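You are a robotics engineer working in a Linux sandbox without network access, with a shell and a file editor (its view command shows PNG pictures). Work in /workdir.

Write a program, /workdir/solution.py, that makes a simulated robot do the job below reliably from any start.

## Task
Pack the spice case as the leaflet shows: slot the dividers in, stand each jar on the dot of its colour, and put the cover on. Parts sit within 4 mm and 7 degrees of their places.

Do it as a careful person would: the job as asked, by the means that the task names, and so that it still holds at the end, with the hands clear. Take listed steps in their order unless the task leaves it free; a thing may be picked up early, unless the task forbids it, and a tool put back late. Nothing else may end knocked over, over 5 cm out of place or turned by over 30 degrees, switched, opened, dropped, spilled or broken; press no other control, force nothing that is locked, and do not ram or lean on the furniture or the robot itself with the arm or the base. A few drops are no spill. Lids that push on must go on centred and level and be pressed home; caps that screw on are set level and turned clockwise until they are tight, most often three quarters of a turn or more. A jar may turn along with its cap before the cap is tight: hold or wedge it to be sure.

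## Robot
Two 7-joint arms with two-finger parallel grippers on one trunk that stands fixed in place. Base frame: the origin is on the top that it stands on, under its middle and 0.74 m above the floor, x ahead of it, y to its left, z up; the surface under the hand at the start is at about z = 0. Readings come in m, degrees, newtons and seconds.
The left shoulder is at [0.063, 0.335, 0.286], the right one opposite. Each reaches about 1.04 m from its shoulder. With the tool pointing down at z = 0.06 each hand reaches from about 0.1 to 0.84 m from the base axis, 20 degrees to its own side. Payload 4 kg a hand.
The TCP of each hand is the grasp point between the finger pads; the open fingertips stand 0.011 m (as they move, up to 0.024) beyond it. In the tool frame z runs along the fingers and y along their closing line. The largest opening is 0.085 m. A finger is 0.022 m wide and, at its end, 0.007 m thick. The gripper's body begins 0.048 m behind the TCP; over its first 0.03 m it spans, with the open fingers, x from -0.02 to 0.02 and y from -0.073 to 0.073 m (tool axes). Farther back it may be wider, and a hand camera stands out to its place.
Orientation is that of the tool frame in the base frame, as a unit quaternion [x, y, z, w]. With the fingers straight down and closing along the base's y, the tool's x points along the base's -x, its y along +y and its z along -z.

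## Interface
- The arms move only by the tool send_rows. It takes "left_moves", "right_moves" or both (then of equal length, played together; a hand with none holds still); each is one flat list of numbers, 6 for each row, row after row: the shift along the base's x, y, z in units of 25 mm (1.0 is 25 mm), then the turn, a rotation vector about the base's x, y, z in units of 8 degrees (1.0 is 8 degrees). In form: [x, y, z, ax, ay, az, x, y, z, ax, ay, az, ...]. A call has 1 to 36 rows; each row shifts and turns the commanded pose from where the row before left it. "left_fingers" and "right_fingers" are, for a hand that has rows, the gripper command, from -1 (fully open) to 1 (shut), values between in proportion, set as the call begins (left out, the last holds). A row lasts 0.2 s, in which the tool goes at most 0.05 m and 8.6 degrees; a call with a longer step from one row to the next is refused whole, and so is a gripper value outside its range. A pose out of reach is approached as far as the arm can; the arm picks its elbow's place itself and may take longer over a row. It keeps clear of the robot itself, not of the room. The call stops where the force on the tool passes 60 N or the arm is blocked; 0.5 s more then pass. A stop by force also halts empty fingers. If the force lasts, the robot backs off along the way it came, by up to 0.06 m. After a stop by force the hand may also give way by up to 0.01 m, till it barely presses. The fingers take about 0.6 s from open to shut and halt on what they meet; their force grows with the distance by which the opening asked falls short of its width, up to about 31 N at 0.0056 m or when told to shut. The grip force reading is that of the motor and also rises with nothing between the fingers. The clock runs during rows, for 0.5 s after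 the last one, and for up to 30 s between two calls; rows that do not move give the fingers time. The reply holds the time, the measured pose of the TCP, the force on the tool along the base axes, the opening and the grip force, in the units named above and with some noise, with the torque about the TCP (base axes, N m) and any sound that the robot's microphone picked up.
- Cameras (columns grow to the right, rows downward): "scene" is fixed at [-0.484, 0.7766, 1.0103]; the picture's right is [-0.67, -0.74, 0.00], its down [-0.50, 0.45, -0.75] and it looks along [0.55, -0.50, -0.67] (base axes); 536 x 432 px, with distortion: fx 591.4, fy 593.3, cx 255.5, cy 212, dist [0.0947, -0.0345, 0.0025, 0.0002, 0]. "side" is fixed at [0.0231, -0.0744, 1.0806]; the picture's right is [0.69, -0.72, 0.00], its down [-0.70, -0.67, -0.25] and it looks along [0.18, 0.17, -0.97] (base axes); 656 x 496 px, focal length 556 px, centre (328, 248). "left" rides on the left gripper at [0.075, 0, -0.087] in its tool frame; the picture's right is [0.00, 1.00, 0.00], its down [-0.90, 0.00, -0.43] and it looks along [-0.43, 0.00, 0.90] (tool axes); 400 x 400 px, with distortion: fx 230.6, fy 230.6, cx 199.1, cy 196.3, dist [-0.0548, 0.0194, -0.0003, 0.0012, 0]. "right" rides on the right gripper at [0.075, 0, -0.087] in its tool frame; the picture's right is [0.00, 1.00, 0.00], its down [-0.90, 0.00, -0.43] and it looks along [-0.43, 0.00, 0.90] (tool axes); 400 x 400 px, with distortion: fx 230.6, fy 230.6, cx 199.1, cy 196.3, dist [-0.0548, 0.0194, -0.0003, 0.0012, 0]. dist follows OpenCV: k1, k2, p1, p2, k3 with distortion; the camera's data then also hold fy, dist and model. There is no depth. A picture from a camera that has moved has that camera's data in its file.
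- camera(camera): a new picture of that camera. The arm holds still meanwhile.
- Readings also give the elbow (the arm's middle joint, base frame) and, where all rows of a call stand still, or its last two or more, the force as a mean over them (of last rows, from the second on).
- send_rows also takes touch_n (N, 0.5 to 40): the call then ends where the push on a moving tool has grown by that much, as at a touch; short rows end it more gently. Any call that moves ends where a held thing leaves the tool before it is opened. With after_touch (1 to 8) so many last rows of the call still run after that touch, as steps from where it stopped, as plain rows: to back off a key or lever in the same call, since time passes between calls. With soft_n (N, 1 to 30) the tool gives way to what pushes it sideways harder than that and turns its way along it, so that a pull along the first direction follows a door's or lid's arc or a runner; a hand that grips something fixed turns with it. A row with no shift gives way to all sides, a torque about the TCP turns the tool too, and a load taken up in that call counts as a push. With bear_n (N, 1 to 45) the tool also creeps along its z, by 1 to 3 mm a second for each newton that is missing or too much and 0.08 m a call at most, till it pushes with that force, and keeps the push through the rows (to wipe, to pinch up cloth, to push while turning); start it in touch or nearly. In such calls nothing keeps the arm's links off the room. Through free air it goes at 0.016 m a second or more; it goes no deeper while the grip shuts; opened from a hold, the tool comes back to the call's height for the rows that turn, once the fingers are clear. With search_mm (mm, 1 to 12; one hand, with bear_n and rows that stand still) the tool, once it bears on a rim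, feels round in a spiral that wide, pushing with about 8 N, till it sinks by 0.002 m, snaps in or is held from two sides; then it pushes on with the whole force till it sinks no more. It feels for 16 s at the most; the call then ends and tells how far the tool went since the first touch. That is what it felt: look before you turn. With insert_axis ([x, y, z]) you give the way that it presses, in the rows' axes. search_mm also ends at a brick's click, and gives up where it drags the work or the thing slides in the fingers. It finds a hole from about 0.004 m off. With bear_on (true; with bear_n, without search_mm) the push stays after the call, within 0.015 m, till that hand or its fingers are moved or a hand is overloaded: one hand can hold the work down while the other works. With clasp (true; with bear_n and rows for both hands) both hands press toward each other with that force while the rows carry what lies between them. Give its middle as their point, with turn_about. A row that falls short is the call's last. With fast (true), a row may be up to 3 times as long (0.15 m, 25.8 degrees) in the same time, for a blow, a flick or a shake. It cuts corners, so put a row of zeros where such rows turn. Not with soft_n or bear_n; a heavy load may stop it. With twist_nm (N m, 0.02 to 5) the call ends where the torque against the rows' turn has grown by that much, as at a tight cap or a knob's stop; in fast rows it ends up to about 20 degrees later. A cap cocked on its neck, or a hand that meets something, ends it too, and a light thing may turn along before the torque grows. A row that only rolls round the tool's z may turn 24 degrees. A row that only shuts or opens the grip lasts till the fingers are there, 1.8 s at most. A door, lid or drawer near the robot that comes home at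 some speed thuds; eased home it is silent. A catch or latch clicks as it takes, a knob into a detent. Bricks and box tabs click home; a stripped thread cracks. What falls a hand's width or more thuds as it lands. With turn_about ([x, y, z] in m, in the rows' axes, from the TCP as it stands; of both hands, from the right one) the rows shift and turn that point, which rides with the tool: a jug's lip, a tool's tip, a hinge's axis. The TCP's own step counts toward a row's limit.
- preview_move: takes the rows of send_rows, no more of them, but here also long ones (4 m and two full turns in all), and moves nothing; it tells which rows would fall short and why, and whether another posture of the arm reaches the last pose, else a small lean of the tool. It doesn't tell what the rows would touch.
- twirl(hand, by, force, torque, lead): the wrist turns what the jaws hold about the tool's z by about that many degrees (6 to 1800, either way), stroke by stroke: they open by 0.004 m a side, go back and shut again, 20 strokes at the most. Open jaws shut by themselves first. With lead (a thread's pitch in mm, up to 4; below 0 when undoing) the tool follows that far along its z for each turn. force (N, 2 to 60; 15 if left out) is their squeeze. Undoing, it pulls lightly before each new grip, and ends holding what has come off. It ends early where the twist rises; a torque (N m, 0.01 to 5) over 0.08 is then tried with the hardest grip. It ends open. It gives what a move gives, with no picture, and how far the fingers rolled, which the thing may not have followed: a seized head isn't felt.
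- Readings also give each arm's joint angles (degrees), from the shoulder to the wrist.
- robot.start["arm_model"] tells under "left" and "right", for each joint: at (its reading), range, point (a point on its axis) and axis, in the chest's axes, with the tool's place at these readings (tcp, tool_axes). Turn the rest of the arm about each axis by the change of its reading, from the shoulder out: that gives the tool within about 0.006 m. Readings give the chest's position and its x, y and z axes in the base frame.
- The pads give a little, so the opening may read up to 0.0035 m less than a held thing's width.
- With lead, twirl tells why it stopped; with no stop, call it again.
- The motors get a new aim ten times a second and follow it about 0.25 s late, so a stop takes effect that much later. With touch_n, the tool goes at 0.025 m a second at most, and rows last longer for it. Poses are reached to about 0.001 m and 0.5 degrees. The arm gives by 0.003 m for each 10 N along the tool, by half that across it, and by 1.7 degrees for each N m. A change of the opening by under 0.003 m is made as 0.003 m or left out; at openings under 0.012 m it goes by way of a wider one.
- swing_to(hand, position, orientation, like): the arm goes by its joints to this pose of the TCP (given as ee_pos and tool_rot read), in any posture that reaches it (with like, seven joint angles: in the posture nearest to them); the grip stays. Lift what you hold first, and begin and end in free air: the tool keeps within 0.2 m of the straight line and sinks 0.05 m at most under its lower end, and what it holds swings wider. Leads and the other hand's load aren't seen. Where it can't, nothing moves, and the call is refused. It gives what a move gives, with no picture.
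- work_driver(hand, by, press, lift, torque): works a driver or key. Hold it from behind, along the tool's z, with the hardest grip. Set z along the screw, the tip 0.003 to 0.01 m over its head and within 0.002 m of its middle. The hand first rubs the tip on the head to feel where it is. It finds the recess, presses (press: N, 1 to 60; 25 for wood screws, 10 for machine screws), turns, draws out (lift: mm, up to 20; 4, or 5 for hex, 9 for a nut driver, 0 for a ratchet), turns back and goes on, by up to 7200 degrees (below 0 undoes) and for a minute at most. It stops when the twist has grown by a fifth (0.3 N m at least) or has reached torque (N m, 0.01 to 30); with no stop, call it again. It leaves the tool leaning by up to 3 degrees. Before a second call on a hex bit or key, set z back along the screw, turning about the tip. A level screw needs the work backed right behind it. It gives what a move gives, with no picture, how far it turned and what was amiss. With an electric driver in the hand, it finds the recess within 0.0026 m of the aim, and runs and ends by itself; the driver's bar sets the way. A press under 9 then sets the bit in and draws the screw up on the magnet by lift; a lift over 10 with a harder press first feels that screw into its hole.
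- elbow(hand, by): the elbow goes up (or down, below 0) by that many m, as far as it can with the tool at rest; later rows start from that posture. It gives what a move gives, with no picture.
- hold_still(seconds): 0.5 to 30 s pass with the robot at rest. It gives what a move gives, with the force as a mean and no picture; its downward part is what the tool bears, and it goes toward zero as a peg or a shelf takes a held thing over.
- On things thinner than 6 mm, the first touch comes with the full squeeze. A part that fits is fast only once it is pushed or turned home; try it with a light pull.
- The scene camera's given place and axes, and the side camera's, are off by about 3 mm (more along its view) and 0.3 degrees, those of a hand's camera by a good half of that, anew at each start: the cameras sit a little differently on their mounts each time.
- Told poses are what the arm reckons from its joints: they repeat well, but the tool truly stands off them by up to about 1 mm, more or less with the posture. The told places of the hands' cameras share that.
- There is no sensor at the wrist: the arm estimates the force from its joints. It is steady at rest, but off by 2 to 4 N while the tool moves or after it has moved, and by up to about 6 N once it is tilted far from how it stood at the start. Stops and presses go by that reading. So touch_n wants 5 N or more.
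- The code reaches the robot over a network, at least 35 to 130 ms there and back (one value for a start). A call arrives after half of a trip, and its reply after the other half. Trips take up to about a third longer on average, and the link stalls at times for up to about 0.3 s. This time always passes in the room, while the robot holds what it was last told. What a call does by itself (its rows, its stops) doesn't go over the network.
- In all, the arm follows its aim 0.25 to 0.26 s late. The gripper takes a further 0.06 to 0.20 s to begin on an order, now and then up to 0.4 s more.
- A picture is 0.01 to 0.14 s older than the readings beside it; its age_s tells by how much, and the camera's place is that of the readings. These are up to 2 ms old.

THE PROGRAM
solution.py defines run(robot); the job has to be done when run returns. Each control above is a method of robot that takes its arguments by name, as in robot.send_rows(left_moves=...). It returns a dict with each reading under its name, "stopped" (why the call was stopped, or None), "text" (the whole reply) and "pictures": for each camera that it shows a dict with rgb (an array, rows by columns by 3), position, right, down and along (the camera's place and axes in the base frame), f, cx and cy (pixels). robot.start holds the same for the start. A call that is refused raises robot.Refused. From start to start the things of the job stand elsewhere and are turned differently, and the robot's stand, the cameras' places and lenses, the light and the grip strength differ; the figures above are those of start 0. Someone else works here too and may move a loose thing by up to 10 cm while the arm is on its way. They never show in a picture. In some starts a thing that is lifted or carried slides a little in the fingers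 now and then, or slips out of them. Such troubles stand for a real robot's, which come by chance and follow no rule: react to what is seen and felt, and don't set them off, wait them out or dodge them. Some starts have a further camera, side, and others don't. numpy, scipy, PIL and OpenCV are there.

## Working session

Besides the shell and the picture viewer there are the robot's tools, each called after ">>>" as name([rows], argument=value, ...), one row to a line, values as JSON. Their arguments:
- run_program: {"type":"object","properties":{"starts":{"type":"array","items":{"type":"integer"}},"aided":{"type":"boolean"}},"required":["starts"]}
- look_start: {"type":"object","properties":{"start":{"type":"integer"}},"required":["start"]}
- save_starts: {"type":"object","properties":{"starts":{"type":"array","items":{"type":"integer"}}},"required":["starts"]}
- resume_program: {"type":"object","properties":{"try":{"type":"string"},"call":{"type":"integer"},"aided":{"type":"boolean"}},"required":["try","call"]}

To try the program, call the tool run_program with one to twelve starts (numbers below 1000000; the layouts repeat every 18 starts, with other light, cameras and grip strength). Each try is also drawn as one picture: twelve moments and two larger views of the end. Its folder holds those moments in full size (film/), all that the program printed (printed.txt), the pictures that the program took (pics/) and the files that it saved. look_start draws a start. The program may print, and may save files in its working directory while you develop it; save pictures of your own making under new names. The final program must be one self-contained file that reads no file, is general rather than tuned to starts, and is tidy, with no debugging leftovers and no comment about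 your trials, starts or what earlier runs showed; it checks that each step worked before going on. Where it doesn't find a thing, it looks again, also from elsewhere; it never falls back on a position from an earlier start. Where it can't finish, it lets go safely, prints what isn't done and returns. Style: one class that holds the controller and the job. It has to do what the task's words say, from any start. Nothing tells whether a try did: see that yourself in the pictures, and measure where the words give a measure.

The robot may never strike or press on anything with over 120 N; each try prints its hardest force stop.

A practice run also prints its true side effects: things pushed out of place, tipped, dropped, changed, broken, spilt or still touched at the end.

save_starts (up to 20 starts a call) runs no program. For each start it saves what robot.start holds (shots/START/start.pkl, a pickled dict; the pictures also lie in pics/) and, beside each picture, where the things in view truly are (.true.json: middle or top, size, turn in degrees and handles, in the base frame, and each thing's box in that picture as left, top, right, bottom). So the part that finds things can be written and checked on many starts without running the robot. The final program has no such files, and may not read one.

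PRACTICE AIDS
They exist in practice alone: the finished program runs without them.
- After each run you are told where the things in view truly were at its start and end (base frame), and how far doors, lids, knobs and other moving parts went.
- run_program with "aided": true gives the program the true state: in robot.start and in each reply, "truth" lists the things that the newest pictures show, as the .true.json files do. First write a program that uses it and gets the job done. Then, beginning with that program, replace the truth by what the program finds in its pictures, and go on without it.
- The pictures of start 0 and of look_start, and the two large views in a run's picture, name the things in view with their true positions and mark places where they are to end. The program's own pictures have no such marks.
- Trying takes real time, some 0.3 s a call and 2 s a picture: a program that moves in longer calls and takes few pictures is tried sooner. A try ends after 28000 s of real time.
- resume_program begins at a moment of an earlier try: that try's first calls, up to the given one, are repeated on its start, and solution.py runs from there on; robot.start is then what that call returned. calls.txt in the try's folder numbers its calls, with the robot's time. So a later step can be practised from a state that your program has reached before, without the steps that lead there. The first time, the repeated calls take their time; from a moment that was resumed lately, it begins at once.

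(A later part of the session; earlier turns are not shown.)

```bash
cd /workdir; sed -n 1,345p src/e_job.py
```

```text
    # ------------------------------------------------------------------ planning

    @staticmethod
    def fingertips(point, spin, lean, depth=0.0):
        """The frame of fingertips that come from a side and stand a depth past a point."""
        return shift(*point) @ turn(z=spin) @ turn(y=lean) @ shift(z=-depth) @ DOWN

    @staticmethod
    def grip(width, opening, tips, graze=0.0, righting=np.eye(4)):
        """A kind of grip: the width that the fingers close on, the opening to come in with, its tool poses,
        how far the fingers may stop short on what lies below, and how their closing moves the thing."""
        return SimpleNamespace(width=width, opening=opening, grasps=np.array(tips) @ shift(z=-fingertip(width)),
                               graze=graze, righting=righting)

    def kinds_of_grip(self, name):
        """A thing's grips in its frame.

        It is packed with the first; the second serves to pass it to the other hand, the third to move it clear.
        """
        def corner(lean):
            """How far the corner of a leaning finger lies below the middle of its tip."""
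            return 0.011 * abs(np.sin(np.radians(lean)))

        if name == "cover":
            handle = [self.fingertips((0, 0, 0.052 + corner(lean)), spin, lean)
                      for spin in (0, 180) for lean in (0, -10, 10, -20, 20)]
            return [self.grip(0.006, 0.03, handle)]
        if name in JARS:
            cap = [self.fingertips((0, 0, 0.0525 + 0.007 * np.cos(np.radians(lean)) + corner(lean)), spin, lean, 0.007)
                   for spin in range(0, 360, 15) for lean in (0, -12, 12, -20, 20, -28, 28, -36, 36, -48, 48, -60, 60)]
            body = [self.fingertips((0, 0, 0.02), spin, lean, 0.008 if abs(lean) < 140 else -0.002)
                    for spin in range(0, 360, 10) for lean in range(-180, 180, 15) if abs(lean) > 70]
            ends = [self.fingertips((0, 0, 0.035), spin, 90, 0.008) @ turn(z=quarter)
                    for spin in range(0, 360, 10) for quarter in (-90, 90)]
            return [self.grip(0.036, 0.056, cap), self.grip(0.05, 0.07, body), self.grip(0.07, OPEN, ends)]
        top = [self.fingertips((x, 0, 0.022 + corner(lean)), spin, lean)
               for x in ((0,) if name == LONG else (-0.022, 0.022)) for spin in (0, 180) for lean in range(-36, 37, 6)]
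        faces = [turn(z=end) @ self.fingertips((HALF_LENGTH[name] - 0.016, 0, 0.022), 0, lean) @ turn(z=spin)
                 for end in (0, 180) for spin in (0, 180) for lean in range(-15, 200, 15)]
        return [self.grip(0.003, 0.024, top), self.grip(0.003, 0.02, faces)]

    def edge_grips(self, name, roll):
        """The grips across the long edges of a divider that is rolled from upright until it lies flat or nearly so."""
        grips, tilt = [], round(roll % 180 - 90)
        for slant in {0, tilt} if abs(tilt) < 35 else (0,):
            sine, cosine = abs(np.sin(np.radians(slant))), np.cos(np.radians(slant))
            facing = turn(x=slant + 90 * np.sign(roll))
            tips = [shift(s * (HALF_LENGTH[name] - inset), 0, 0.022) @ facing
                    @ self.fingertips((0, 0, 0), spin, 0, 0.022 * sine + 0.003)
                    for s in (-1, 1) for inset in (0.006, 0.013, 0.022, 0.034, 0.046) for spin in (0, 180)]
            width = 0.044 * cosine + 0.003 * sine
            grips.append(self.grip(width, width + 0.011, tips, graze=0.0045 * (abs(tilt - slant) < 10)))
        return grips

    def righting_grips(self, name, roll):
        """The grips from above that stand a leaning divider upright as they close."""
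        if not 8 < abs(roll) < 55:
            return []
        sine, cosine, end = np.sin(np.radians(roll)), np.cos(np.radians(roll)), HALF_LENGTH[name] - 0.02
        righting = turn(x=roll) @ shift(y=0.044 * sine - 0.007 * sine / cosine)
        tips = [righting @ self.fingertips((x, 0, 0.044 * cosine - 0.014), spin, lean)
                for x in np.linspace(-end, end, 9) for spin in (0, 180) for lean in (0, -12, 12)]
        return [self.grip(0.003, 0.012 + 0.014 * abs(sine) / cosine, tips, righting=righting)]

    def grips_for(self, name, goals):
        """The kinds of grip that can take a thing, as it rests, to the goals or, with none, up for the other hand."""
        pose, grips = self.things[name], self.grips[name]
        roll = np.degrees(np.arctan2(-pose[2, 1], pose[2, 2]))
        if goals is None:
            return grips[:2] + (self.edge_grips(name, roll) if name in DIVIDERS else [])
        if goals[0][2, 2] < 0.3:
            return grips[1:]
        return grips[:1] * bool(pose[2, 2] > 0.3) + (self.righting_grips(name, roll) if name in DIVIDERS else [])

    def places(self, name):
        """The poses at which a thing sits in the case."""
        if name in JARS:
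            place, turns = shift(*self.cells[name], FLOOR), range(0, 360, 15)
        elif name in CROSS:
            place, turns = shift((CROSS.index(name) - 0.5) * CELL, 0, FLOOR), (90, -90)
        else:
            place, turns = shift(z=FLOOR if name == LONG else COVER_SEAT), (0, 180)
        return np.array([self.things["case"] @ place @ turn(z=z) for z in turns])

    def free_places(self, name, blocked):
        """Poses on bare table or board to which a jar or the cover can be moved, well away from some points."""
        pose = self.things[name]
        if pose[2, 2] > 0.3:
            stance = turn(z=heading(pose[:3, 0]))
        else:
            levelling = turn(*swing(pose[:3, 2], unit(pose[:3, 2] * (1, 1, 0))))
            stance = shift(z=0.025) @ levelling @ shift(*-middle(pose)) @ pose
        spots = np.array(list(itertools.product(np.arange(0.14, 0.5, 0.015), np.arange(-0.5, 0.5, 0.015), [0])))
        outlines = spots[:, None] + apply(stance, self.load_balls(name, np.eye(4))[::3, :3]) * (1.1, 1.1, 0)
        pictures = self.overview + self.first_overview
        bare = np.max([np.max([self.evidence([p], look, outlines) for p in pictures], 0).mean(1)
                       for look in ("table", "grey")], 0)
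        room = self.gap(outlines + 0.02 * UP, self.obstacles(name, "tray")).min(1)
        away = KDTree(blocked[:, :2]).query(outlines[..., :2])[0].min(1)
        reach = np.min([norm(spots[:, :2] - self.shoulder[hand][:2], axis=1) for hand in HANDS], 0)
        costs = (excess(0.9 - bare, 0.15) + excess(0.05 - room, 0.025) + excess(0.07 - away, 0.025)
                 + excess(np.abs(reach - 0.38) - 0.08, 0.07)
                 + 5 * norm(spots - pose[:3, 3], axis=1) + 3 * norm(spots - self.things["case"][:3, 3], axis=1))
        chosen = []
        for i in np.argsort(costs):
            new = all(norm(spots[i] - spot) > 0.05 for spot in chosen)
            if new and len(chosen) < 4 and room[i] > 0.02 and bare[i] > 0.5:
                chosen.append(spots[i])
        return [shift(*spot) @ turn(z=z) @ stance for spot in chosen for z in range(0, 360 if name in JARS else 1, 20)]

    def crowding(self, name, poses, stations, margin):
        """A cost for a hand that comes close to other things at its stations (distance back, opening)."""
        solids = self.obstacles(name)
        room = np.min([self.clearance(poses @ shift(z=-back), self.hand_balls(opening), solids)
                       for back, opening in stations], 0)
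        rear = np.array([ball for ball in self.hand_balls(OPEN) if ball[2] < -0.09])
        low = excess(CRUISE - self.clearance(poses, rear, []), 0.03)
        return np.where(room > 0.001, 3 * excess(margin - room, margin), np.inf) + low

    def reluctance(self, poses):
        """A cost for tool poses like those that have been tried in vain; none is tried more than twice."""
        tries = np.zeros(len(poses))
        for miss in self.missed:
            tries += ((norm(poses[:, :3, 3] - miss[:3, 3], axis=1) < 0.008) & (angle(poses[:, :3, 2], miss[:3, 2]) < 10)
                      & (np.abs(poses[:, :3, 1] @ miss[:3, 1]) > 0.95))
        return np.where(tries < 2, 2 * tries, np.inf)

    def put_costs(self, hand, name, starts, grasps, goals, width):
        """The cost of carrying a thing from tool poses with their grasps (rows) to each of the goals (columns)."""
        puts = goals[None] @ grasps[:, None]
        costs = np.maximum(self.strain(hand, puts), self.strain(hand, shift(z=0.09) @ puts))
        costs += np.abs(self.split(hand, puts)[2] - self.split(hand, starts)[2][:, None]) / 300
        # The other hand has to watch from the side, which a wrist that leans its way would block.
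        costs += 0.3 * puts[..., 0, 1] ** 2 + excess(SIDE[hand] * puts[..., 1, 2] - 0.25, 0.25)
        usable = np.isfinite(costs)
        if usable.any():
            stations = ((0, width + 0.009), (0.05, width + 0.009), (0.09, OPEN))
            costs[usable] += self.crowding(name, puts[usable], stations, 0.008)
        return costs

    def options(self, name, goals=None):
        """The ways of taking a thing to one of the goals or, with none, up for the other hand; best first."""
        pose, options = self.things[name], []
        for grip in self.grips_for(name, goals):
            grasps = grip.grasps[(pose @ grip.grasps)[:, 2, 2] < -0.6]
            if not len(grasps):
                continue
            picks = pose @ grasps
            ends = None if goals is None else np.array(goals) @ inv(grip.righting)
            stations = ((grip.graze, grip.width), (grip.graze, grip.opening), (0.035, OPEN), (0.09, OPEN))
            common = self.crowding(name, picks, stations, 0.015)
            common += (angle(picks[:, :3, 2], -UP) / 25) ** 2 + self.reluctance(picks)
            for hand in HANDS:
                costs = (common + np.maximum(self.strain(hand, picks), self.strain(hand, picks @ shift(z=-0.09)))
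                         + 2 * norm(picks[:, :2, 3] - self.shoulder[hand][:2], axis=1)
                         + excess(-SIDE[hand] * picks[:, 1, 3] - 0.15, 0.1)
                         + np.abs(self.split(hand, picks)[2] - self.roll(hand)) / 720)
                usable = np.flatnonzero(np.isfinite(costs))
                if not len(usable):
                    continue
                if goals is None:
                    rest = [[self.handing_costs(name, inv(grasp), grip.width).min()] for grasp in grasps[usable]]
                else:
                    rest = self.put_costs(hand, name, picks[usable], grasps[usable], ends, grip.width)
                options += [SimpleNamespace(**vars(grip), name=name, hand=hand, grasp=grasps[i],
                                            goal=None if goals is None else ends[np.argmin(row)],
                                            cost=costs[i] + min(row))
                            for i, row in zip(usable, rest) if np.isfinite(min(row))]
        return sorted(options, key=lambda option: option.cost)

    def handing_costs(self, name, held, width):
        """For each packing grasp, a cost for coming close to the hand in whose tool frame the thing is held."""
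        grip, holder = self.grips[name][0], self.hand_solids(np.eye(4), width + 0.012)
        room = np.inf
        for back, opening in ((0, grip.opening), (0.035, OPEN)):
            balls = self.hand_balls(opening)
            centres = apply(held @ grip.grasps @ shift(z=-back), balls[:, :3])
            room = np.minimum(room, (self.gap(centres, holder) - balls[:, 3]).min(1))
        between = angle((held @ grip.grasps)[:, :3, 2], UP)
        return np.where(room > 0.006, excess(0.025 - room, 0.015) + excess(between - 100, 50), np.inf)

    def meetings(self, hand, name, held, width):
        """Tool poses at which a hand can offer a thing, each with a plan for the other hand to take it; best first."""
        def awkwardness(hand, poses):
            lean = angle(poses[..., :3, 2], -UP)
            return self.strain(hand, poses) + excess(lean - 45, 20) + excess(0.4 + SIDE[hand] * poses[..., 1, 2], 0.4)

        taker, grip, places = OTHER[hand], self.grips[name][0], self.places(name)
        costs = self.handing_costs(name, held, width) + (angle(grip.grasps[:, :3, 2], -UP) / 25) ** 2
        costs += self.put_costs(taker, name, places[0] @ grip.grasps, grip.grasps, places, grip.width).min(1)
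        chosen = np.argsort(costs)[:min(30, np.isfinite(costs).sum())]
        offers = np.array([shift(x, y, 0.2) @ turn(z=SIDE[hand] * 90 + z) @ turn(y=lean) @ turn(z=spin) @ DOWN
                           for x in (0.3, 0.4) for y in (-0.1, 0, 0.1) for z in range(-60, 61, 20)
                           for lean in (20, 35, 50, 65, 80) for spin in range(0, 360, 20)])
        takes = (offers @ held)[:, None] @ grip.grasps[chosen]
        costs = (costs[chosen] + awkwardness(hand, offers)[:, None]
                 + np.maximum(awkwardness(taker, takes), awkwardness(taker, takes @ shift(z=-0.09))))
        cheapest = np.argsort(costs, axis=None)[:min(300, np.isfinite(costs).sum())]
        found, balls, solids = [], self.hand_balls(OPEN), self.obstacles(name)
        for i, j in zip(*np.unravel_index(cheapest, costs.shape)):
            new = not any(near(offers[i], offer, 0.05, 25) for offer, _ in found)
            if new and len(found) < 6 and self.clearance([offers[i], takes[i, j]], balls, solids).min() > 0.03:
                plan = SimpleNamespace(**vars(grip), name=name, hand=taker, grasp=grip.grasps[chosen[j]])
                found.append((offers[i], plan))
        return found

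    def lift(self, name, pick, balls):
        """The shift that raises a thing; outside the case it steps aside from what overhangs it."""
        steps = [shift(z=0.05)] + [shift(*point) for point in circle(0.025, 0.05, count=8)]
        rises = np.array([shift(z=z) for z in (-0.015, 0, 0.03, 0.06)])
        room = [self.clearance(rises @ step @ pick, balls, self.obstacles(name)).min() for step in steps]
        return steps[0 if room[0] > 0.006 or self.over_case(name, 0) else np.argmax(room)]

    def plan(self, name, goals=None):
        """The best option for which there is a route that the arm can follow."""
        failed = []
        for plan in self.options(name, goals):
            hand, pick = plan.hand, self.things[name] @ plan.grasp
            if len(failed) == 12 or any(h == hand and near(pick, pose, 0.03, 16) for h, pose in failed):
                continue
            failed.append((hand, pick))
            self.park(OTHER[hand])
            loaded = np.vstack([self.hand_balls(plan.width), self.load_balls(name, inv(plan.grasp))])
            plan.lift = self.lift(name, pick, loaded)
            there = self.way(hand, pick @ shift(z=-0.09))
            if goals is None:
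                if (there and self.meetings(hand, name, inv(plan.grasp), plan.width)
                        and self.in_reach(hand, [*there, pick, plan.lift @ pick])):
                    return plan
                continue
            put = plan.goal @ plan.grasp
            across = self.route(hand, plan.lift @ pick, shift(z=0.08) @ put, self.split(hand, pick)[2], loaded,
                                self.obstacles(name) + self.arm_solids(OTHER[hand]))
            if there and across and self.in_reach(hand, [*there, pick, *across, put]):
                return plan
        return None

    def clearing(self, name):
        """A plan that moves aside a jar or the cover: one close to a thing or its place, or the thing itself."""
        outline = self.load_balls(name, np.eye(4))[::3, :3]
        points = np.vstack([apply(self.things[name], outline), apply(self.places(name)[0], outline)])
        gaps = {other: 0.02 if other == name else self.gap(points, self.solids({other: pose})).min()
                for other, pose in self.things.items() if other in (*JARS, "cover")}
        for other in sorted(gaps, key=lambda other: (self.cleared[other, name], gaps[other])):
            goals = self.free_places(other, points) if gaps[other] < 0.07 and self.cleared[other, name] < 3 else []
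            plan = goals and self.plan(other, goals)
            if plan:
                self.cleared[other, name] += 1
                return plan
        return None

    def pushes(self, name):
        """Ways to push a fallen divider by an edge to where it is easier to take, best first.

        Each is a hand, a tool pose with the shut fingers beside that edge, and a shift.
        """
        pose, solids, found = self.things[name], self.obstacles(name), []
        outline = apply(pose, self.load_balls(name, np.eye(4))[:, :3]) + 0.003 * UP
        lowest = apply(pose, self.sides(name))[..., 2].min()
        for (a, b), slant in itertools.product(apply(pose, self.sides(name)), (0, -30, 30)):
            inward = unit((a + b - 2 * apply(pose, [(0, 0, 0.022)])[0]) * (-1, -1, 0))
            way = turn(z=slant)[:3, :3] @ inward
            tips, common = [], []
            for t, spin, lean in itertools.product((0.5, 0.35, 0.65, 0.15, 0.85), range(0, 360, 45), (0, -15, 15)):
                x, y, z = a + t * (b - a) - 0.017 * inward
                # Fingers that reach down to its lowest corner still catch it if it slides flat.
                for level in (lowest, z)[:1 + (z > lowest + 0.003)]:
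                    tips.append(self.fingertips((x, y, level - 0.003), heading(inward) + spin, lean))
                    common.append(3 * abs(t - 0.5) + abs(lean) / 15 + abs(slant) / 30 + (level > lowest))
            starts = self.grip(0, 0, tips).grasps
            common = common + self.reluctance(starts)
            for reach in (0.02, 0.04, 0.06):
                step = (reach + 0.008) * way
                lines = np.array([shift(*t * step) @ starts for t in np.linspace(0, 1, round(reach / 0.01) + 1)])
                crowded = np.max([self.crowding(name, poses, ((0.007, 0), (0.05, 0)), 0.005) for poses in lines], 0)
                costs = np.array([common + crowded + self.strain(hand, lines).max(0) + 2 * norm(a - self.shoulder[hand])
                                  for hand in HANDS])
                if np.isfinite(costs.min()):
                    i, j = np.unravel_index(costs.argmin(), costs.shape)
                    self.things[name] = shift(*reach * way) @ pose
                    taking = min([option.cost for option in self.options(name)] + [12])
                    swept = outline + np.linspace(0 * way, reach * way, 30)[:, None]
                    blocked = (self.gap(swept, solids) < -0.0007).any(0).mean()
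                    found.append((costs.min() + taking + 40 * blocked + 20 * reach, HANDS[i], starts[j], step))
            self.things[name] = pose
        return [each[1:] for each in sorted(found, key=lambda each: each[0])]

    def squarings(self, name):
        """Ways to push a cross divider square from a cell that it cuts into, best first, in the form of pushes."""
        place, skew, found = self.places(name)[0], self.skew[name], []
        reach = 0.047 * np.tan(np.radians(abs(skew))) + 0.004
        for end, spin, lean in itertools.product((-1, 1), (0, 180), (0, -15, 15)):
            side = np.sign(end * skew)
            tips = self.fingertips((end * 0.036, side * (0.008 + reach), 0.0395), spin, lean)
            starts = place @ self.grip(0, 0, [tips]).grasps
            common = self.crowding(name, starts, ((0, 0), (0.05, 0)), 0.005) + abs(lean) / 15
            for hand in HANDS:
                cost = (common + self.strain(hand, starts))[0] + 2 * norm(place[:3, 3] - self.shoulder[hand])
                if np.isfinite(cost):
                    found.append((cost, hand, starts[0], -side * reach * place[:3, 1]))
        return [each[1:] for each in sorted(found, key=lambda each: each[0])]

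    # ------------------------------------------------------------------ handling

    def back_off(self, hand, distance=0.09):
        """Draws a hand back along its fingers and opens it; a watching hand that is in its way makes room."""
        goal = self.tool[hand] @ shift(z=-distance)
        if not self.follow(hand, [goal], step=0.02) and self.watched is not None:
            self.park(OTHER[hand])
            self.travel(hand, goal)
        self.fingers(hand, OPEN)

    def take(self, plan):
        """Closes a hand on a thing, looking at it twice on the way in; tells whether it has it."""
        hand, name = plan.hand, plan.name
        for back in (0.09, 0.035):
            before = self.things[name]
            station = before @ plan.grasp @ shift(z=-back)
            if not (self.travel(hand, station) if back == 0.09 else self.follow(hand, [station], step=0.015)):
                return False
            picture = self.look(hand)
            alone = self.refine(name, before, [picture])
            offered = middle(before)[2] > CRUISE
            seen = alone.quality >= 0.5 and (name not in JARS or offered or alone.colour >= 0.3)
            if not seen or not self.alike(name, before, alone.pose, 0.012, 15):
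                self.back_off(hand, 0.09 - back)
                return False
            self.sources[name] = [picture, *self.sources[name]]
            pose = self.refine(name, before, self.sources[name]).pose
            self.things[name] = pose if self.alike(name, before, pose, 0.012, 15) else alone.pose
        pick = self.things[name] @ plan.grasp
        self.fingers(hand, plan.opening)
        if self.settle(hand, pick @ shift(z=-0.028)) and self.settle(hand, pick):
            self.fingers(hand, 0)
            if abs(self.width[hand] - plan.width) < 0.0012 + 0.06 * plan.width:
                self.load = SimpleNamespace(hand=hand, name=name, width=plan.width,
                                            grip=inv(plan.grasp) @ plan.righting,
                                            origin=self.things.pop(name) @ plan.righting)
                return True
            self.fingers(hand, plan.opening)
        self.missed.append(pick)
        self.back_off(hand)
        return False

    def pick(self, plan):
```

```bash
cd /workdir; sed -n 346,700p src/e_job.py
```

```text
        """Takes a thing and lifts it; tells whether it is held."""
        if not self.take(plan):
            self.review(middle(self.things[plan.name]), lost=plan.name)
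            return False
        self.follow(plan.hand, [shift(z=0.02) @ self.tool[plan.hand], plan.lift @ self.tool[plan.hand]], step=0.01)
        return self.gripping()

    def gripping(self):
        """Whether the load is still between the fingers; if it has slipped out, it is looked for."""
        if self.load and self.width[self.load.hand] < 0.5 * self.load.width:
            load, self.load = self.load, None
            place = middle(self.tool[load.hand] @ load.grip)
            self.robot.hold_still(seconds=3)
            self.follow(load.hand, [shift(z=0.04) @ self.tool[load.hand]])
            self.fingers(load.hand, OPEN)
            self.review(place, lost=load.name)
        return self.load is not None

    def release(self):
        load, self.load = self.load, None
        self.things[load.name], self.sources[load.name] = self.tool[load.hand] @ load.grip, []
        self.fingers(load.hand, load.width + 0.009)
        self.back_off(load.hand)

    def push(self, name, ways):
        """Pushes a divider in the first way that an arm can and looks at it again; tells whether that was tried."""
        for hand, start, step in ways[:6]:
            self.park(OTHER[hand])
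            path = self.way(hand, shift(z=0.07) @ start)
            if path and self.in_reach(hand, [*path, start, shift(*step) @ start]) and self.drive(hand, path):
                self.missed.append(start)
                self.fingers(hand, 0)
                self.follow(hand, [shift(z=-0.002) @ start], step=0.003, touch_n=6)
                if near(self.tool[hand], start, 0.012, 5):
                    self.follow(hand, [shift(*step) @ self.tool[hand]], step=0.003, touch_n=12)
                end = self.tool[hand]
                self.follow(hand, [shift(*-0.003 * unit(step)) @ end, shift(z=0.09) @ end], step=0.02)
                self.fingers(hand, OPEN)
                self.review(middle(self.things.get(name, self.things["case"])) + step, lost=name)
                return True
        return False

    def hand_over(self):
        """Passes the load to the other hand, which takes it the way it is packed; tells whether that hand has it."""
        load = self.load
        hand, name = load.hand, load.name
        for offer, plan in self.meetings(hand, name, load.grip, load.width):
            self.park(plan.hand)
            path = self.way(hand, offer)
            arrived = path and self.in_reach(hand, path) and self.drive(hand, path)
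            if not self.gripping():
                return False
            if not arrived or not self.sight(with_case=False)[0]:
                continue
            self.load, self.things[name], self.sources[name] = None, self.tool[hand] @ load.grip, [self.look(hand)]
            pick = self.things[name] @ plan.grasp
            path = self.way(plan.hand, pick @ shift(z=-0.09))
            if path and self.in_reach(plan.hand, [*path, pick]) and self.take(plan):
                self.load.origin = None
                self.fingers(hand, load.width + 0.016)
                self.back_off(hand)
                self.park(hand)
                return self.gripping()
            self.load = load
            del self.things[name]
        self.park(OTHER[hand])
        self.set_down(load.origin)
        return False

    def pictures(self, hand):
        """What a hand's camera shows, and the other's if it is watching."""
        return [self.look(hand)] + ([self.look(OTHER[hand])] if self.watched is not None else [])

    def sight(self, with_case=True):
        """Measures the load in the fingers and the case together; tells for each whether it was seen."""
        load, pictures = self.load, self.pictures(self.load.hand)
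        tool, best = pictures[0].tool, None
        for scale in (1, 3):
            rocking = 0.4 if load.width < 0.01 else 1.5 if load.name in JARS else 5
            spread = (0.003 * scale, 0.0003, 0.003 * scale, rocking, 3.5 * scale, 0.3)
            guesses = [self.guess(load.name, tool @ load.grip, spread, tool @ shift(z=0.015))]
            guesses += [self.loose_guess("case", self.things["case"], 0.7)] * with_case
            self.fit(guesses, pictures, self.others(*(guess.name for guess in guesses)))
            if not best or guesses[0].quality > best[0].quality:
                best = guesses
            if best[0].quality > 0.62:
                break
        seen = [guess.quality > 0.45 for guess in best]
        if seen[0]:
            load.grip = inv(tool) @ best[0].pose
        if with_case and seen[1]:
            self.things["case"] = best[1].pose
        return seen

    def load_costs(self, goals):
        """The cost of taking the load to each of the goals."""
        load = self.load
        return self.put_costs(load.hand, load.name, self.tool[load.hand][None], inv(load.grip)[None],
                              goals, load.width)[0]

    def best_place(self):
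        """The load's place in the case that suits the hand best, or None if it can reach none."""
        load, places = self.load, self.places(self.load.name)
        costs = self.load_costs(places)
        costs -= 2 * np.array([near(self.tool[load.hand], place @ inv(load.grip), 0.2, 8) for place in places])
        return places[costs.argmin()] if np.isfinite(costs.min()) else None

    def hover(self, goal):
        """The tool's pose when the load is just above all that is in the case."""
        top = CAPS if set(JARS) & set(self.packed) else RIM
        return shift(z=top + 0.008 - goal[2, 3]) @ goal @ inv(self.load.grip)

    def watch(self, goal):
        """Has the free hand look at the load and the case from the side, clear of the other hand's way down and up."""
        load = self.load
        if self.watched is None:
            put = goal @ inv(load.grip)
            corners = rectangle(0.0875, 0.059, RIM) + rectangle(0.0875, 0.059, 0)
            points = np.vstack([apply(self.tool[load.hand], self.load_balls(load.name, load.grip)[::4, :3]),
                                apply(self.things["case"], corners)])
            across, descent = heading(put[:3, 1]), put @ inv(self.tool[load.hand])
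            keep_off = [(descent @ pose, size) for pose, size in self.arm_solids(load.hand)]
            keep_off += self.hand_solids(put @ shift(z=-0.09), OPEN)
            if self.go_to_view(OTHER[load.hand], points, (0.28, 0.32, 0.38), (55, 45, 35, 65),
                               lambda bearing: 2 * np.sin(np.radians(bearing - across)) ** 2, keep_off):
                self.watched = self.tool[load.hand]

    def aim(self):
        """Brings the load over its place until the pictures show it there; returns that place, or None."""
        hand = self.load.hand
        for _ in range(6):
            goal = self.best_place()
            if goal is None:
                break
            if self.watched is not None and not near(self.watched, self.hover(goal), 0.02, 12):
                self.park(OTHER[hand])
            arrived = self.travel(hand, self.hover(goal))
            if arrived and self.gripping():
                self.watch(goal)
                load_seen, case_seen = self.sight()
            if not self.gripping():
                break
            if not arrived or not load_seen:
                self.park(OTHER[hand])
                if not arrived:
                    self.park(hand)
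            elif not case_seen:
                self.review(middle(self.things["case"]), lost="case")
                self.search("case")
            elif self.best_place() is not None and near(self.tool[hand], self.hover(self.best_place()), 0.005, 3):
                return self.best_place()
        return None

    def misfit(self, name, pose):
        """How a pose differs from the thing's place in the case: sideways, in height and in angle."""
        places = self.places(name)
        error = inv(places[np.argmax(places[:, :3, 0] @ pose[:3, 0])]) @ pose
        off = middle(error) - middle(np.eye(4))
        if name in DIVIDERS and off[2] < 0.04:
            # Between the walls its ends and bottom are hidden, and it has no play along its length.
            off *= (0.4, 1, 0.5 if off[2] < 0.01 else 1)
        elif name in JARS and off[2] < 0.01:
            # In its cell a jar's bottom is hidden, and it can only stand on the floor.
            off *= (1, 1, 0.6)
        return norm(off[:2]), off[2], angle(error[:3, 2], UP) if name in JARS else norm(rotvec(error))

    def lower(self, goal, offset, touch):
        """Lowers the load from above its place, first just past the rim and then home; tells whether it got there."""
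        load = self.load
        aside = shift(*offset * unit(np.cross(self.tool[load.hand][:3, 1], UP)))
        if not self.settle(load.hand, aside @ shift(z=RIM + 0.004 - goal[2, 3]) @ goal @ inv(load.grip)):
            return False
        for height in (0,) if load.name in JARS else (RIM - 0.01 - goal[2, 3], 0):
            self.follow(load.hand, [aside @ shift(z=height - 0.001) @ goal @ inv(load.grip)], step=0.003, touch_n=touch)
            if self.width[load.hand] < 0.5 * load.width or not all(self.sight()):
                return False
            sideways, high, turned = self.misfit(load.name, self.tool[load.hand] @ load.grip)
            if sideways > 0.0035 or high > height + 0.0025 or turned > 3:
                return False
            places = self.places(load.name)
            goal, aside = places[np.argmax(places[:, :3, 0] @ goal[:3, 0])], np.eye(4)
        return True

    def insert(self):
        """Puts the load in its place; where it catches, it is lifted and tried again a little to one side."""
        hand, name = self.load.hand, self.load.name
        for offset, touch in ((0, 7), (0, 9), (0.0012, 9), (-0.0012, 9), (0.0024, 12), (-0.0024, 12)):
            goal = self.aim()
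            if goal is None:
                break
            above = self.hover(goal)[2, 3]
            if self.lower(goal, offset, touch):
                self.release()
                self.inspect(name, self.pictures(hand))
                break
            self.follow(hand, [shift(z=max(above - self.tool[hand][2, 3], 0)) @ self.tool[hand]], step=0.01)
            if not self.gripping():
                break
        if self.watched is not None:
            self.park(OTHER[hand])
        if self.load:
            self.set_down(None if name in JARS else self.load.origin)

    def inspect(self, name, pictures):
        """Measures a thing that has been let go together with the case; what seems amiss gets a second look."""
        place = middle(self.things[name])
        for again in (False, True):
            if again:
                pictures = self.look_round(place, 0.3, 3)
            guesses = [self.loose_guess(each, self.things[each], 0.6) for each in (name, "case")]
            if pictures and min(g.quality for g in self.fit(guesses, pictures, self.others(name, "case"))) > 0.45:
                self.things.update({guess.name: guess.pose for guess in guesses})
                self.sources[name] = pictures
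                if self.in_place(name) or again:
                    return
        self.review(place, lost=name)

    def set_down(self, goal):
        """Sets the load down at a pose or, with none, upright on a free spot, and looks where it has come to rest."""
        load = self.load
        if goal is None:
            self.things[load.name] = self.places(load.name)[0]
            goals = np.array(self.free_places(load.name, self.things["case"][None, :3, 3]) or [self.things[load.name]])
            del self.things[load.name]
            goal = goals[self.load_costs(goals).argmin()]
        self.travel(load.hand, shift(z=0.04) @ goal @ inv(load.grip))
        if self.gripping():
            self.sight(with_case=False)
            for offset in (0, 0.001, -0.001, 0.002, -0.002):
                put = goal @ shift(y=offset) @ inv(load.grip)
                self.settle(load.hand, shift(z=0.02) @ put)
                self.follow(load.hand, [shift(z=-0.002) @ put], step=0.003, touch_n=7)
                if not self.in_slot(load.name, goal) or near(self.tool[load.hand], put, 0.005, 5):
                    break
            self.release()
            self.review(middle(goal))

    # ------------------------------------------------------------------ the job

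    def in_place(self, name):
        """Whether a thing is packed; one that has been seen in its place counts as a part of the case from then on."""
        if name in self.things:
            sideways, high, turned = self.misfit(name, self.things[name])
            if sideways < 0.0035 and abs(high) < 0.003 and turned < 5:
                del self.things[name]
                self.packed[name] = inv(self.things["case"]) @ self.places(name)[0]
                self.shapes["case"] = self.case_shape()
        return name in self.packed

    def pending(self):
        """What is left of the first step that is not done."""
        steps = ([name for name in step if not self.in_place(name)] for step in STEPS)
        return next(filter(None, steps), None)

    def over_case(self, name, margin):
        """Whether a thing's middle is within a margin of the case's outline."""
        return (np.abs(middle(inv(self.things["case"]) @ self.things[name])[:2]) - margin < (0.0875, 0.059)).all()

    def effort(self, name):
        """Which thing comes first: one that lies on the case, then the one that is easiest to pack."""
        if name not in self.things:
            return np.inf
        if self.over_case(name, 0.02):
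            return -1
        options = self.options(name, self.places(name))
        return options[0].cost if options else 1000

    def straighten(self, name):
        """Pushes an askew cross divider square, or takes out a jar that is in the way; tells whether that was tried."""
        wedged = any(self.over_case(jar, 0.02) and self.things[jar][2, 2] < 0.98 for jar in JARS if jar in self.things)
        if abs(self.skew[name]) < 4.5 or wedged or self.cleared[name, name] > 4:
            return False
        if self.push(name, self.squarings(name)):
            self.cleared[name, name] += 1
            return True
        for jar in set(JARS) & set(self.packed):
            x, y, _ = middle(inv(self.places(name)[0]) @ self.places(jar)[0])
            if abs(y) < CELL and np.sign(x * y) * self.skew[name] > 6:
                self.cleared[name, name] += 1
                self.things[jar] = self.things["case"] @ self.packed.pop(jar)
                self.shapes["case"] = self.case_shape()
                goals = self.free_places(jar, self.things["case"][None, :3, 3])
                if goals and (plan := self.plan(jar, goals)) and self.pick(plan):
                    self.set_down(plan.goal)
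                return True
        return False

    def advance(self, names):
        """Packs one of the things, directly or by way of the other hand, or else clears the way to one."""
        names = sorted(names, key=self.effort)
        self.search(names[0])
        names = [name for name in names if name in self.things]
        for name in names:
            plan = self.plan(name, self.places(name))
            if plan or name != "cover" and self.things[name][2, 2] < 0.9 and (plan := self.plan(name)):
                if self.pick(plan) and (plan.goal is not None or self.hand_over()):
                    self.insert()
                return
        for name in names:
            sunk = self.over_case(name, 0) and middle(self.things[name])[2] < RIM - 0.01
            fallen = name in DIVIDERS and not self.in_slot(name, self.things[name])
            if fallen and not sunk and self.push(name, self.pushes(name)):
                return
            plan = self.clearing(name) or name != "cover" and self.plan(name)
            if plan:
                if self.pick(plan):
                    if plan.goal is not None:
                        self.set_down(plan.goal)
                    elif self.hand_over():
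                        self.insert()
                return
        raise RuntimeError(f"no hand can take the {names[0]}")

    def run(self):
        try:
            self.survey()
            tries = Counter()
            while names := self.pending():
                tries[len(self.packed)] += 1
                if tries[len(self.packed)] > 12:
                    raise RuntimeError(f"the {names[0]} does not go into its place")
                if not any(self.straighten(name) for name in CROSS):
                    self.advance(names)
            print("The case is packed.")
        except (RuntimeError, self.robot.Refused) as reason:
            left = [name for step in STEPS for name in step if name not in self.packed]
            print(f"Stopped: {reason}. Not packed: {', '.join(left)}.")
            if self.load:
                self.set_down(self.load.origin)
        for hand in HANDS:
            self.park(hand)


def run(robot):
    Packer(robot).run()
```

```bash
cd /workdir; cat src/d_move.py
```

```text
    # ------------------------------------------------------------------ the arms

    def note(self, reply):
        """Keeps the readings of a reply; tells whether its call ran through."""
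        for hand in HANDS:
            self.tool[hand] = shift(*reply[hand + "_ee_pos"])
            self.tool[hand][:3, :3] = Rotation.from_quat(reply[hand + "_tool_rot"]).as_matrix()
            self.width[hand] = reply[hand + "_grip_width"]
            self.elbow[hand] = np.array(reply[hand + "_elbow"])
            self.joints[hand] = reply[hand + "_joint angles"]
        return not reply.get("stopped")

    def span(self, hand, poses):
        """From the shoulder to the wrist."""
        return poses[..., :3, 3] - WRIST * poses[..., :3, 2] - self.shoulder[hand]

    def split(self, hand, poses):
        """A tool's orientation as its lean from straight down, the arm's bearing, and the roll against that bearing."""
        axis, x = poses[..., :3, 2], poses[..., :3, 0]
        level = x - (axis - UP) * x[..., 2:] / np.minimum(axis[..., 2:] - 1, -1e-9)
        bearing = heading(self.span(hand, poses))
        return swing(-UP, axis), bearing, wrap(heading(level) - bearing)

    def roll(self, hand):
        """The tool's present roll, counted on past half a turn."""
        rough = self.roll_sense[hand] * (self.joints[hand][6] + 0.6 * self.joints[hand][4])
        return rough + wrap(self.split(hand, self.tool[hand])[2] - rough)

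    def highest_elbow(self, hand, poses):
        """From the shoulder to the elbow when that is as high as it goes."""
        span = self.span(hand, poses)
        length, line = norm(span, axis=-1, keepdims=True), unit(span)
        cosine = np.clip((length ** 2 + UPPER_ARM ** 2 - FOREARM ** 2) / (2 * length * UPPER_ARM), -1, 1)
        return UPPER_ARM * (cosine * line + np.sqrt(1 - cosine ** 2) * unit(UP - line * line[..., 2:]))

    def strain(self, hand, poses):
        """A cost that rises toward the limits of the arm and is infinite beyond them."""
        span = self.span(hand, poses)
        length, bend = norm(span, axis=-1), angle(unit(span - self.highest_elbow(hand, poses)), poses[..., :3, 2])
        cost = (excess(0.275 - length, 0.025) + excess(length - 0.66, 0.05) + excess(bend - 95, 15)
                + excess(np.abs(self.split(hand, poses)[2]) - 130, 35))
        return np.where((length > 0.249) & (length < 0.72) & (bend < 116), cost, np.inf)

    def obstacles(self, *skipped):
        """The solids of the robot's mast and arm bases, of the things on the table and of the room beside it."""
        solids = [(shift(z=0.03), (0.052, 0.03)), (shift(-0.03, 0, 0.09), (0.095, 0.028, 0.018)),
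                  (shift(-0.014, 0, 0.1) @ turn(y=-12.5) @ shift(z=0.4), (0.025, 0.4))]
        solids += [(shift(*self.shoulder[hand][:2], 0.16), (0.052, 0.17)) for hand in HANDS]
        things = {name: pose for name, pose in self.things.items() if name not in skipped}
        return solids + self.fences + self.solids(things)

    def arm_solids(self, hand):
        """The solids of an arm as it stands, with its load."""
        solids = self.hand_solids(self.tool[hand], self.width[hand])
        for end in (self.shoulder[hand], self.shoulder[hand] + self.span(hand, self.tool[hand])):
            link = end - self.elbow[hand]
            solids.append((shift(*(end - link / 2)) @ turn(*swing(UP, unit(link))), (0.05, norm(link) / 2)))
        if self.holds(hand):
            solids += self.solids({self.load.name: self.tool[hand] @ self.load.grip})
        return solids

    def load_balls(self, name, grip):
        """Small balls along the edges of a held thing, in the tool frame."""
        edges = self.shapes[name].edges
        points = np.linspace(edges[:, 0], edges[:, 1], 4, endpoint=False).reshape(-1, 3)
        if name in JARS:
            points = edges[::5, 0]
        return np.column_stack([apply(grip, points), np.full(len(points), 0.001)])

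    def clearance(self, poses, balls, solids):
        """For each tool pose, the least distance of the balls from the table and the solids."""
        points = apply(np.asarray(poses), balls[:, :3])
        return (np.minimum(points[..., 2], self.gap(points, solids)) - balls[:, 3]).min(-1)

    def sweep(self, hand, start, goal, roll):
        """Poses along a line that bends round the shoulder; the wrist rolls the way that keeps it in its range."""
        (lean_a, bearing_a, roll_a), (lean_b, bearing_b, roll_b) = self.split(hand, start), self.split(hand, goal)
        yaw = bearing_a + roll + wrap(roll_a - roll)
        spin = bearing_b + roll_b - yaw
        if abs(wrap(spin)) < 20:
            spin = wrap(spin)
        line = goal[:3, 3] - start[:3, 3]
        count = int(np.ceil(max(norm(line) / 0.035, np.hypot(spin, norm(lean_b - lean_a)) / 7.5, 1)))
        poses = []
        for t in np.arange(1, count) / count:
            lean = lean_a + t * (lean_b - lean_a)
            pose = shift(*(start[:3, 3] + t * line)) @ turn(*lean) @ turn(z=yaw + t * spin + 180) @ DOWN
            span = self.span(hand, pose)
            lack = np.sqrt(max(0.255 ** 2 - span[2] ** 2, 0.15 ** 2)) - norm(span[:2])
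            poses.append(shift(*(max(lack, 0) * unit(span[:2]))) @ pose)
        return poses + [goal], yaw + spin - bearing_b

    def route(self, hand, start, goal, roll, balls, solids):
        """Poses that lead up, across and down, as low as keeps the balls clear; None if there is no room."""
        ends = np.array([start, goal])
        lowest = (apply(ends, balls[:, :3])[..., 2] - balls[:, 3]).min(1)
        levels = ends[:, 2, 3] + np.maximum(CRUISE - lowest, 0)
        best = (0.008, None)
        for rise, lead in itertools.product((0, 0.05, 0.1, 0.16, 0.23, 0.3), (None, 0, 1)):
            stops = [shift(z=max(level, levels.min() + rise) - pose[2, 3]) @ pose for level, pose in zip(levels, ends)]
            if lead is not None:
                stops.insert(1, shift(*(stops[1 - lead] - stops[lead])[:3, 3] / 2) @ stops[lead])
            stops = [start, *stops, goal]
            path, allowance, rolled = [], [], roll
            for i, (a, b) in enumerate(zip(stops, stops[1:])):
                if not near(a, b, 1e-4, 0.01):
                    leg, rolled = self.sweep(hand, a, b, rolled)
                    path += leg
                    allowance += [0.01 if i in (0, len(stops) - 2) else 0] * len(leg)
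            if norm(self.span(hand, np.array(path)), axis=-1).max() < 0.725:
                room = min((self.clearance(path, balls, solids) + allowance).min(), 0.03)
                room -= 0.006 * np.isinf(self.strain(hand, np.array(path))).sum()
                if room > best[0] + 0.002:
                    best = (room, path)
            if best[0] > 0.025:
                break
        return best[1]

    def way(self, hand, goal):
        """A route for the hand from where it is, or None."""
        if near(self.tool[hand], goal, 0.02, 10):
            return [goal]
        balls = self.hand_balls(self.width[hand])
        if self.holds(hand):
            balls = np.vstack([balls, self.load_balls(self.load.name, self.load.grip)])
        solids = self.obstacles() + self.arm_solids(OTHER[hand])
        return self.route(hand, self.tool[hand], goal, self.roll(hand), balls, solids)

    def rows(self, hand, poses):
        chain = np.array([self.tool[hand], *poses])
        return np.hstack([np.diff(chain[:, :3, 3], axis=0) / 0.025, rotvec(chain[1:] @ inv(chain[:-1])) / 8])

    def in_reach(self, hand, poses):
        kept = np.unique(np.linspace(len(poses) - 1, 0, 36).round().astype(int))
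        rows = self.rows(hand, [poses[i] for i in kept])
        try:
            reply = self.robot.preview_move(**{hand + "_moves": rows.ravel().tolist()})
        except self.robot.Refused:
            return False
        return "fall short" not in reply["text"]

    def follow(self, hand, poses, step=0.04, **options):
        """Moves through the poses in rows of at most one step; tells whether nothing stopped the hand."""
        rows = []
        for row in self.rows(hand, poses):
            count = int(np.ceil(max(norm(row[:3]) * 0.025 / step, norm(row[3:]) * 8 / 8.4, 1e-6)))
            rows += [row / count] * count
        rows.append(np.zeros(6))
        return all(self.note(self.robot.send_rows(**{hand + "_moves": np.ravel(rows[i:i + 36]).tolist()}, **options))
                   for i in range(0, len(rows), 36))

    def settle(self, hand, goal, touch=10):
        """Feels its way straight to a pose close by and corrects what is left over."""
        for _ in range(3):
            if near(self.tool[hand], goal, 0.0004, 0.3) or not self.follow(hand, [goal], step=0.005, touch_n=touch):
                break
        return near(self.tool[hand], goal, 0.004, 3)

    def tuck(self, hand):
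        """Brings an elbow that has drifted out toward the room back up; returns its distance from the table's edge."""
        _, across, up = self.shoulder[hand] + self.highest_elbow(hand, self.tool[hand]) - self.elbow[hand]
        if self.edge[hand] - SIDE[hand] * self.elbow[hand][1] < 0.12 and SIDE[hand] * across < -0.05:
            self.note(self.robot.elbow(hand=hand, by=float(np.clip(up, 0.01, 0.2))))
        return self.edge[hand] - SIDE[hand] * self.elbow[hand][1]

    def drive(self, hand, path):
        """Follows a route in stages, shorter as the elbow nears the table's edge; tells whether nothing stopped it."""
        while path:
            count = max(int(self.tuck(hand) / 0.03), 3)
            if not self.follow(hand, path[:count]):
                return False
            path = path[count:]
        return True

    def travel(self, hand, goal):
        path = self.way(hand, goal)
        return bool(path) and self.drive(hand, path) and near(self.tool[hand], goal, 0.015, 6)

    def fingers(self, hand, opening):
        self.note(self.robot.send_rows(**{hand + "_moves": [0.0] * 6, hand + "_fingers": 1 - 2 * opening / OPEN}))

    def park(self, hand):
        """Takes the hand to its own side and brings its elbow back up."""
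        home = HOME[hand]
        if not self.holds(hand):
            self.watched = None
        if not near(self.tool[hand], home, 0.02, 8) and not self.travel(hand, home):
            self.travel(OTHER[hand], HOME[OTHER[hand]])
            if not self.travel(hand, home):
                self.follow(hand, [shift(z=max(0.3 - self.tool[hand][2, 3], 0)) @ self.tool[hand]], touch_n=20)
                self.travel(hand, home)
        askew = max(abs(self.joints[hand][2]), abs(self.joints[hand][4])) > 30
        if (askew or not near(self.tool[hand], home, 0.02, 8)) and self.tool[hand][2, 3] > 0.25:
            self.swing_to(hand, home)

    def swing_to(self, hand, pose):
        try:
            self.note(self.robot.swing_to(hand=hand, position=pose[:3, 3].tolist(), like=POSTURE,
                                          orientation=Rotation.from_matrix(pose[:3, :3]).as_quat().tolist()))
        except self.robot.Refused:
            self.note(self.robot.elbow(hand=hand, by=0.2))

    def holds(self, hand):
        return self.load is not None and self.load.hand == hand

    # ------------------------------------------------------------------ looking

    def look(self, hand):
        return self.develop(hand, self.robot.camera(camera=hand)["pictures"][hand])

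    @staticmethod
    def view_pose(target, distance, bearing, slope):
        """The tool pose whose camera sees a target from a distance, along a bearing, at a slope from the vertical."""
        eye = shift(*target) @ turn(z=bearing) @ turn(y=-slope) @ shift(z=distance)
        return eye @ turn(y=12) @ DOWN @ shift(*-CAMERA_MOUNT[:3, 3])

    def go_to_view(self, hand, points, distances, slopes, bearing_cost, keep_off=()):
        """Takes the hand to the handiest pose over the table from which its camera sees most of the points."""
        options = list(itertools.product(distances, range(0, 360, 15), slopes))
        poses = np.array([self.view_pose(points.mean(0), *option) for option in options])
        arms = self.arm_solids(OTHER[hand])
        room = self.clearance(poses, self.hand_balls(OPEN), self.obstacles() + arms + list(keep_off))
        beyond = np.abs((poses @ shift(z=-0.15))[:, 0, 3] - 0.33) - max(abs(points[:, 0].mean() - 0.33), 0.3)
        costs = self.strain(hand, poses) + excess(beyond, 0.03)
        costs += np.where(room > 0.03, excess(0.05 - room, 0.02), np.inf)
        for i in np.flatnonzero(np.isfinite(costs)):
            distance, bearing, slope = options[i]
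            eye = (poses[i] @ CAMERA_MOUNT)[:3, 3]
            costs[i] += (3 * self.hidden(eye, points, self.obstacles() + arms, -0.003).mean() + bearing_cost(bearing)
                         + 10 * distance + abs(slope - slopes[0]) / 30 + abs(wrap(bearing + SIDE[hand] * 90)) / 180)
        failed = []
        for i in np.argsort(costs)[:np.isfinite(costs).sum()]:
            if len(failed) < 12 and not any(near(poses[i], pose, 0.08, 22) for pose in failed):
                path = self.way(hand, poses[i])
                if path and self.in_reach(hand, path):
                    return self.drive(hand, path)
                failed.append(poses[i])
        return False

    def look_round(self, target, distance, count):
        """Pictures of a point from different sides, taken by a free hand."""
        hand = OTHER[self.load.hand] if self.load else min(HANDS, key=lambda h: norm(self.shoulder[h] - target))
        self.park(OTHER[hand])
        pictures = []

        def sameness(bearing):
            return sum(excess(80 - abs(wrap(bearing - heading(self.eye(p)[:3, 2]))), 40) for p in pictures)

        for _ in range(count):
            if self.go_to_view(hand, np.array(circle(0.02, 0.045, *target[:2], 6)), [distance], (30, 15, 45), sameness):
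                pictures.append(self.look(hand))
        return pictures

    def look_over_table(self):
        """Pictures of the whole table, taken by the free hands."""
        self.overview = []
        for hand in HANDS:
            self.park(hand)
        for hand in HANDS:
            if not self.holds(hand):
                self.overview += [self.look(hand) for view in SURVEY[hand] if self.travel(hand, self.view_pose(*view))]
                self.park(hand)

    def review(self, place, lost=None):
        """Looks over the table and closely at a place; finds anew a lost thing and whatever else has moved."""
        self.things.pop(lost, None)
        self.look_over_table()
        pictures = self.look_round(place, 0.32, 3) + self.overview
        for name in sorted(THINGS, key=lambda name: name == lost != "case"):
            if name in self.packed or self.load and name == self.load.name:
                continue
            guess = self.refine(name, self.things[name], pictures) if name in self.things else None
            if guess and guess.quality > 0.56 and (guess.likely or name == "rack"):
                self.things[name], self.sources[name] = guess.pose, pictures
            elif name == lost:
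                self.find(name, pictures, np.repeat(place[:2], 2) + (-0.2, 0.2, -0.2, 0.2)) or self.find(name, pictures)
            elif not guess or guess.seen > 40:
                self.find(name, pictures)
        for name in CROSS:
            if name in self.packed and "case" in self.things and not self.load:
                self.check_square(name, pictures)

    def check_square(self, name, pictures):
        """Measures how far a packed cross divider has been knocked askew."""
        place = self.places(name)[0]
        del self.packed[name]
        self.shapes["case"] = self.case_shape()
        guesses = [self.fit([self.guess(name, place @ turn(z=z), (0.0007, 0.0007, 0.0005, 0.5, 0.5, 3), place)],
                            pictures, self.others())[0] for z in range(-16, 17, 8)]
        best = max(guesses, key=lambda guess: guess.quality)
        self.skew[name] = rotvec(inv(place) @ best.pose)[2] if best.quality > 0.5 else 0
        self.packed[name] = inv(self.things["case"]) @ place @ turn(z=self.skew[name])
        self.shapes["case"] = self.case_shape()

    def search(self, name):
        """Looks for a thing closely, all over the table, if it is missing."""
        spots = [slot[:2, 3] for slot in self.slots(name)[:1]]
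        spots += itertools.product((0.18, 0.5), (-0.45, -0.15, 0.15, 0.45))
        for x, y in spots:
            if name not in self.things and (pictures := self.look_round(np.array([x, y, 0]), 0.34, 2)):
                self.find(name, pictures, (x - 0.25, x + 0.25, y - 0.25, y + 0.25))
        if name not in self.things:
            raise RuntimeError(f"the {name} is nowhere to be seen")

    def survey(self):
        """Calibrates the hand cameras, finds the things and reads the colours of the case's dots."""
        for hand in HANDS:
            x, y, z = self.tool[hand][:3, 3]
            self.fingers(hand, OPEN)
            aside = SIDE[hand] * np.clip(SIDE[hand] * y, 0.25, 0.35)
            self.follow(hand, [shift(0.36 - x, aside - y, 0.33 - z) @ self.tool[hand]])
        for hand in HANDS:
            self.swing_to(hand, HOME[hand])
        self.look_over_table()
        self.first_overview = self.overview
        for hand in HANDS:
            self.calibrate(hand, [picture for picture in self.overview if picture.hand == hand])
        for name in THINGS:
            if name not in DIVIDERS:
                self.find(name, self.overview)
        self.edge = {hand: self.table_edge(SIDE[hand]) for hand in HANDS}
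        self.fences = [(shift(0.3, SIDE[hand] * (self.edge[hand] + 0.22), 0.5), (0.6, 0.2, 0.5)) for hand in HANDS]
        for name in ("leaflet", "case", "rack"):
            self.search(name)
        for name in (LONG, *CROSS):
            self.find(name, self.overview)
        if not (self.read_dots(self.sources["case"])
                or self.read_dots(self.look_round(middle(self.things["case"]), 0.3, 3))):
            raise RuntimeError("the colours of the dots cannot be read")

    def table_edge(self, side):
        """How far the table reaches on one side."""
        ys = np.arange(0.46, 0.8, 0.005)
        points = np.array([[(x, side * y, 0) for x in np.arange(0.15, 0.6, 0.01)] for y in ys])
        covered = self.gap(points, self.solids(self.things)) < 0.001
        table = np.maximum(self.evidence(self.overview, "ground", points), covered)
        return ys[np.argmax(np.cumsum(table.mean(1) - 0.4))]

    def read_dots(self, pictures):
        """Gives each jar the cell whose dot has its colour; tells whether the colours were plain to see."""
        case, walls = self.things["case"], self.solids({"case": self.things["case"]})
        scores = np.zeros((len(JARS), len(CELLS)))
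        for j, cell in enumerate(CELLS):
            points = apply(case, circle(0.009, FLOOR, *cell, 6))
            views = [p for p in pictures if not self.hidden(self.eye(p)[:3, 3], points, walls, -0.001).any()]
            if views:
                scores[:, j] = [self.evidence(views, jar, points[None]).mean() for jar in JARS]
        jars, cells = linear_sum_assignment(-scores)
        self.cells = {JARS[i]: CELLS[j] for i, j in zip(jars, cells)}
        self.shapes["case"] = self.case_shape()
        return np.sort(scores[jars, cells])[1] > 0.3
```

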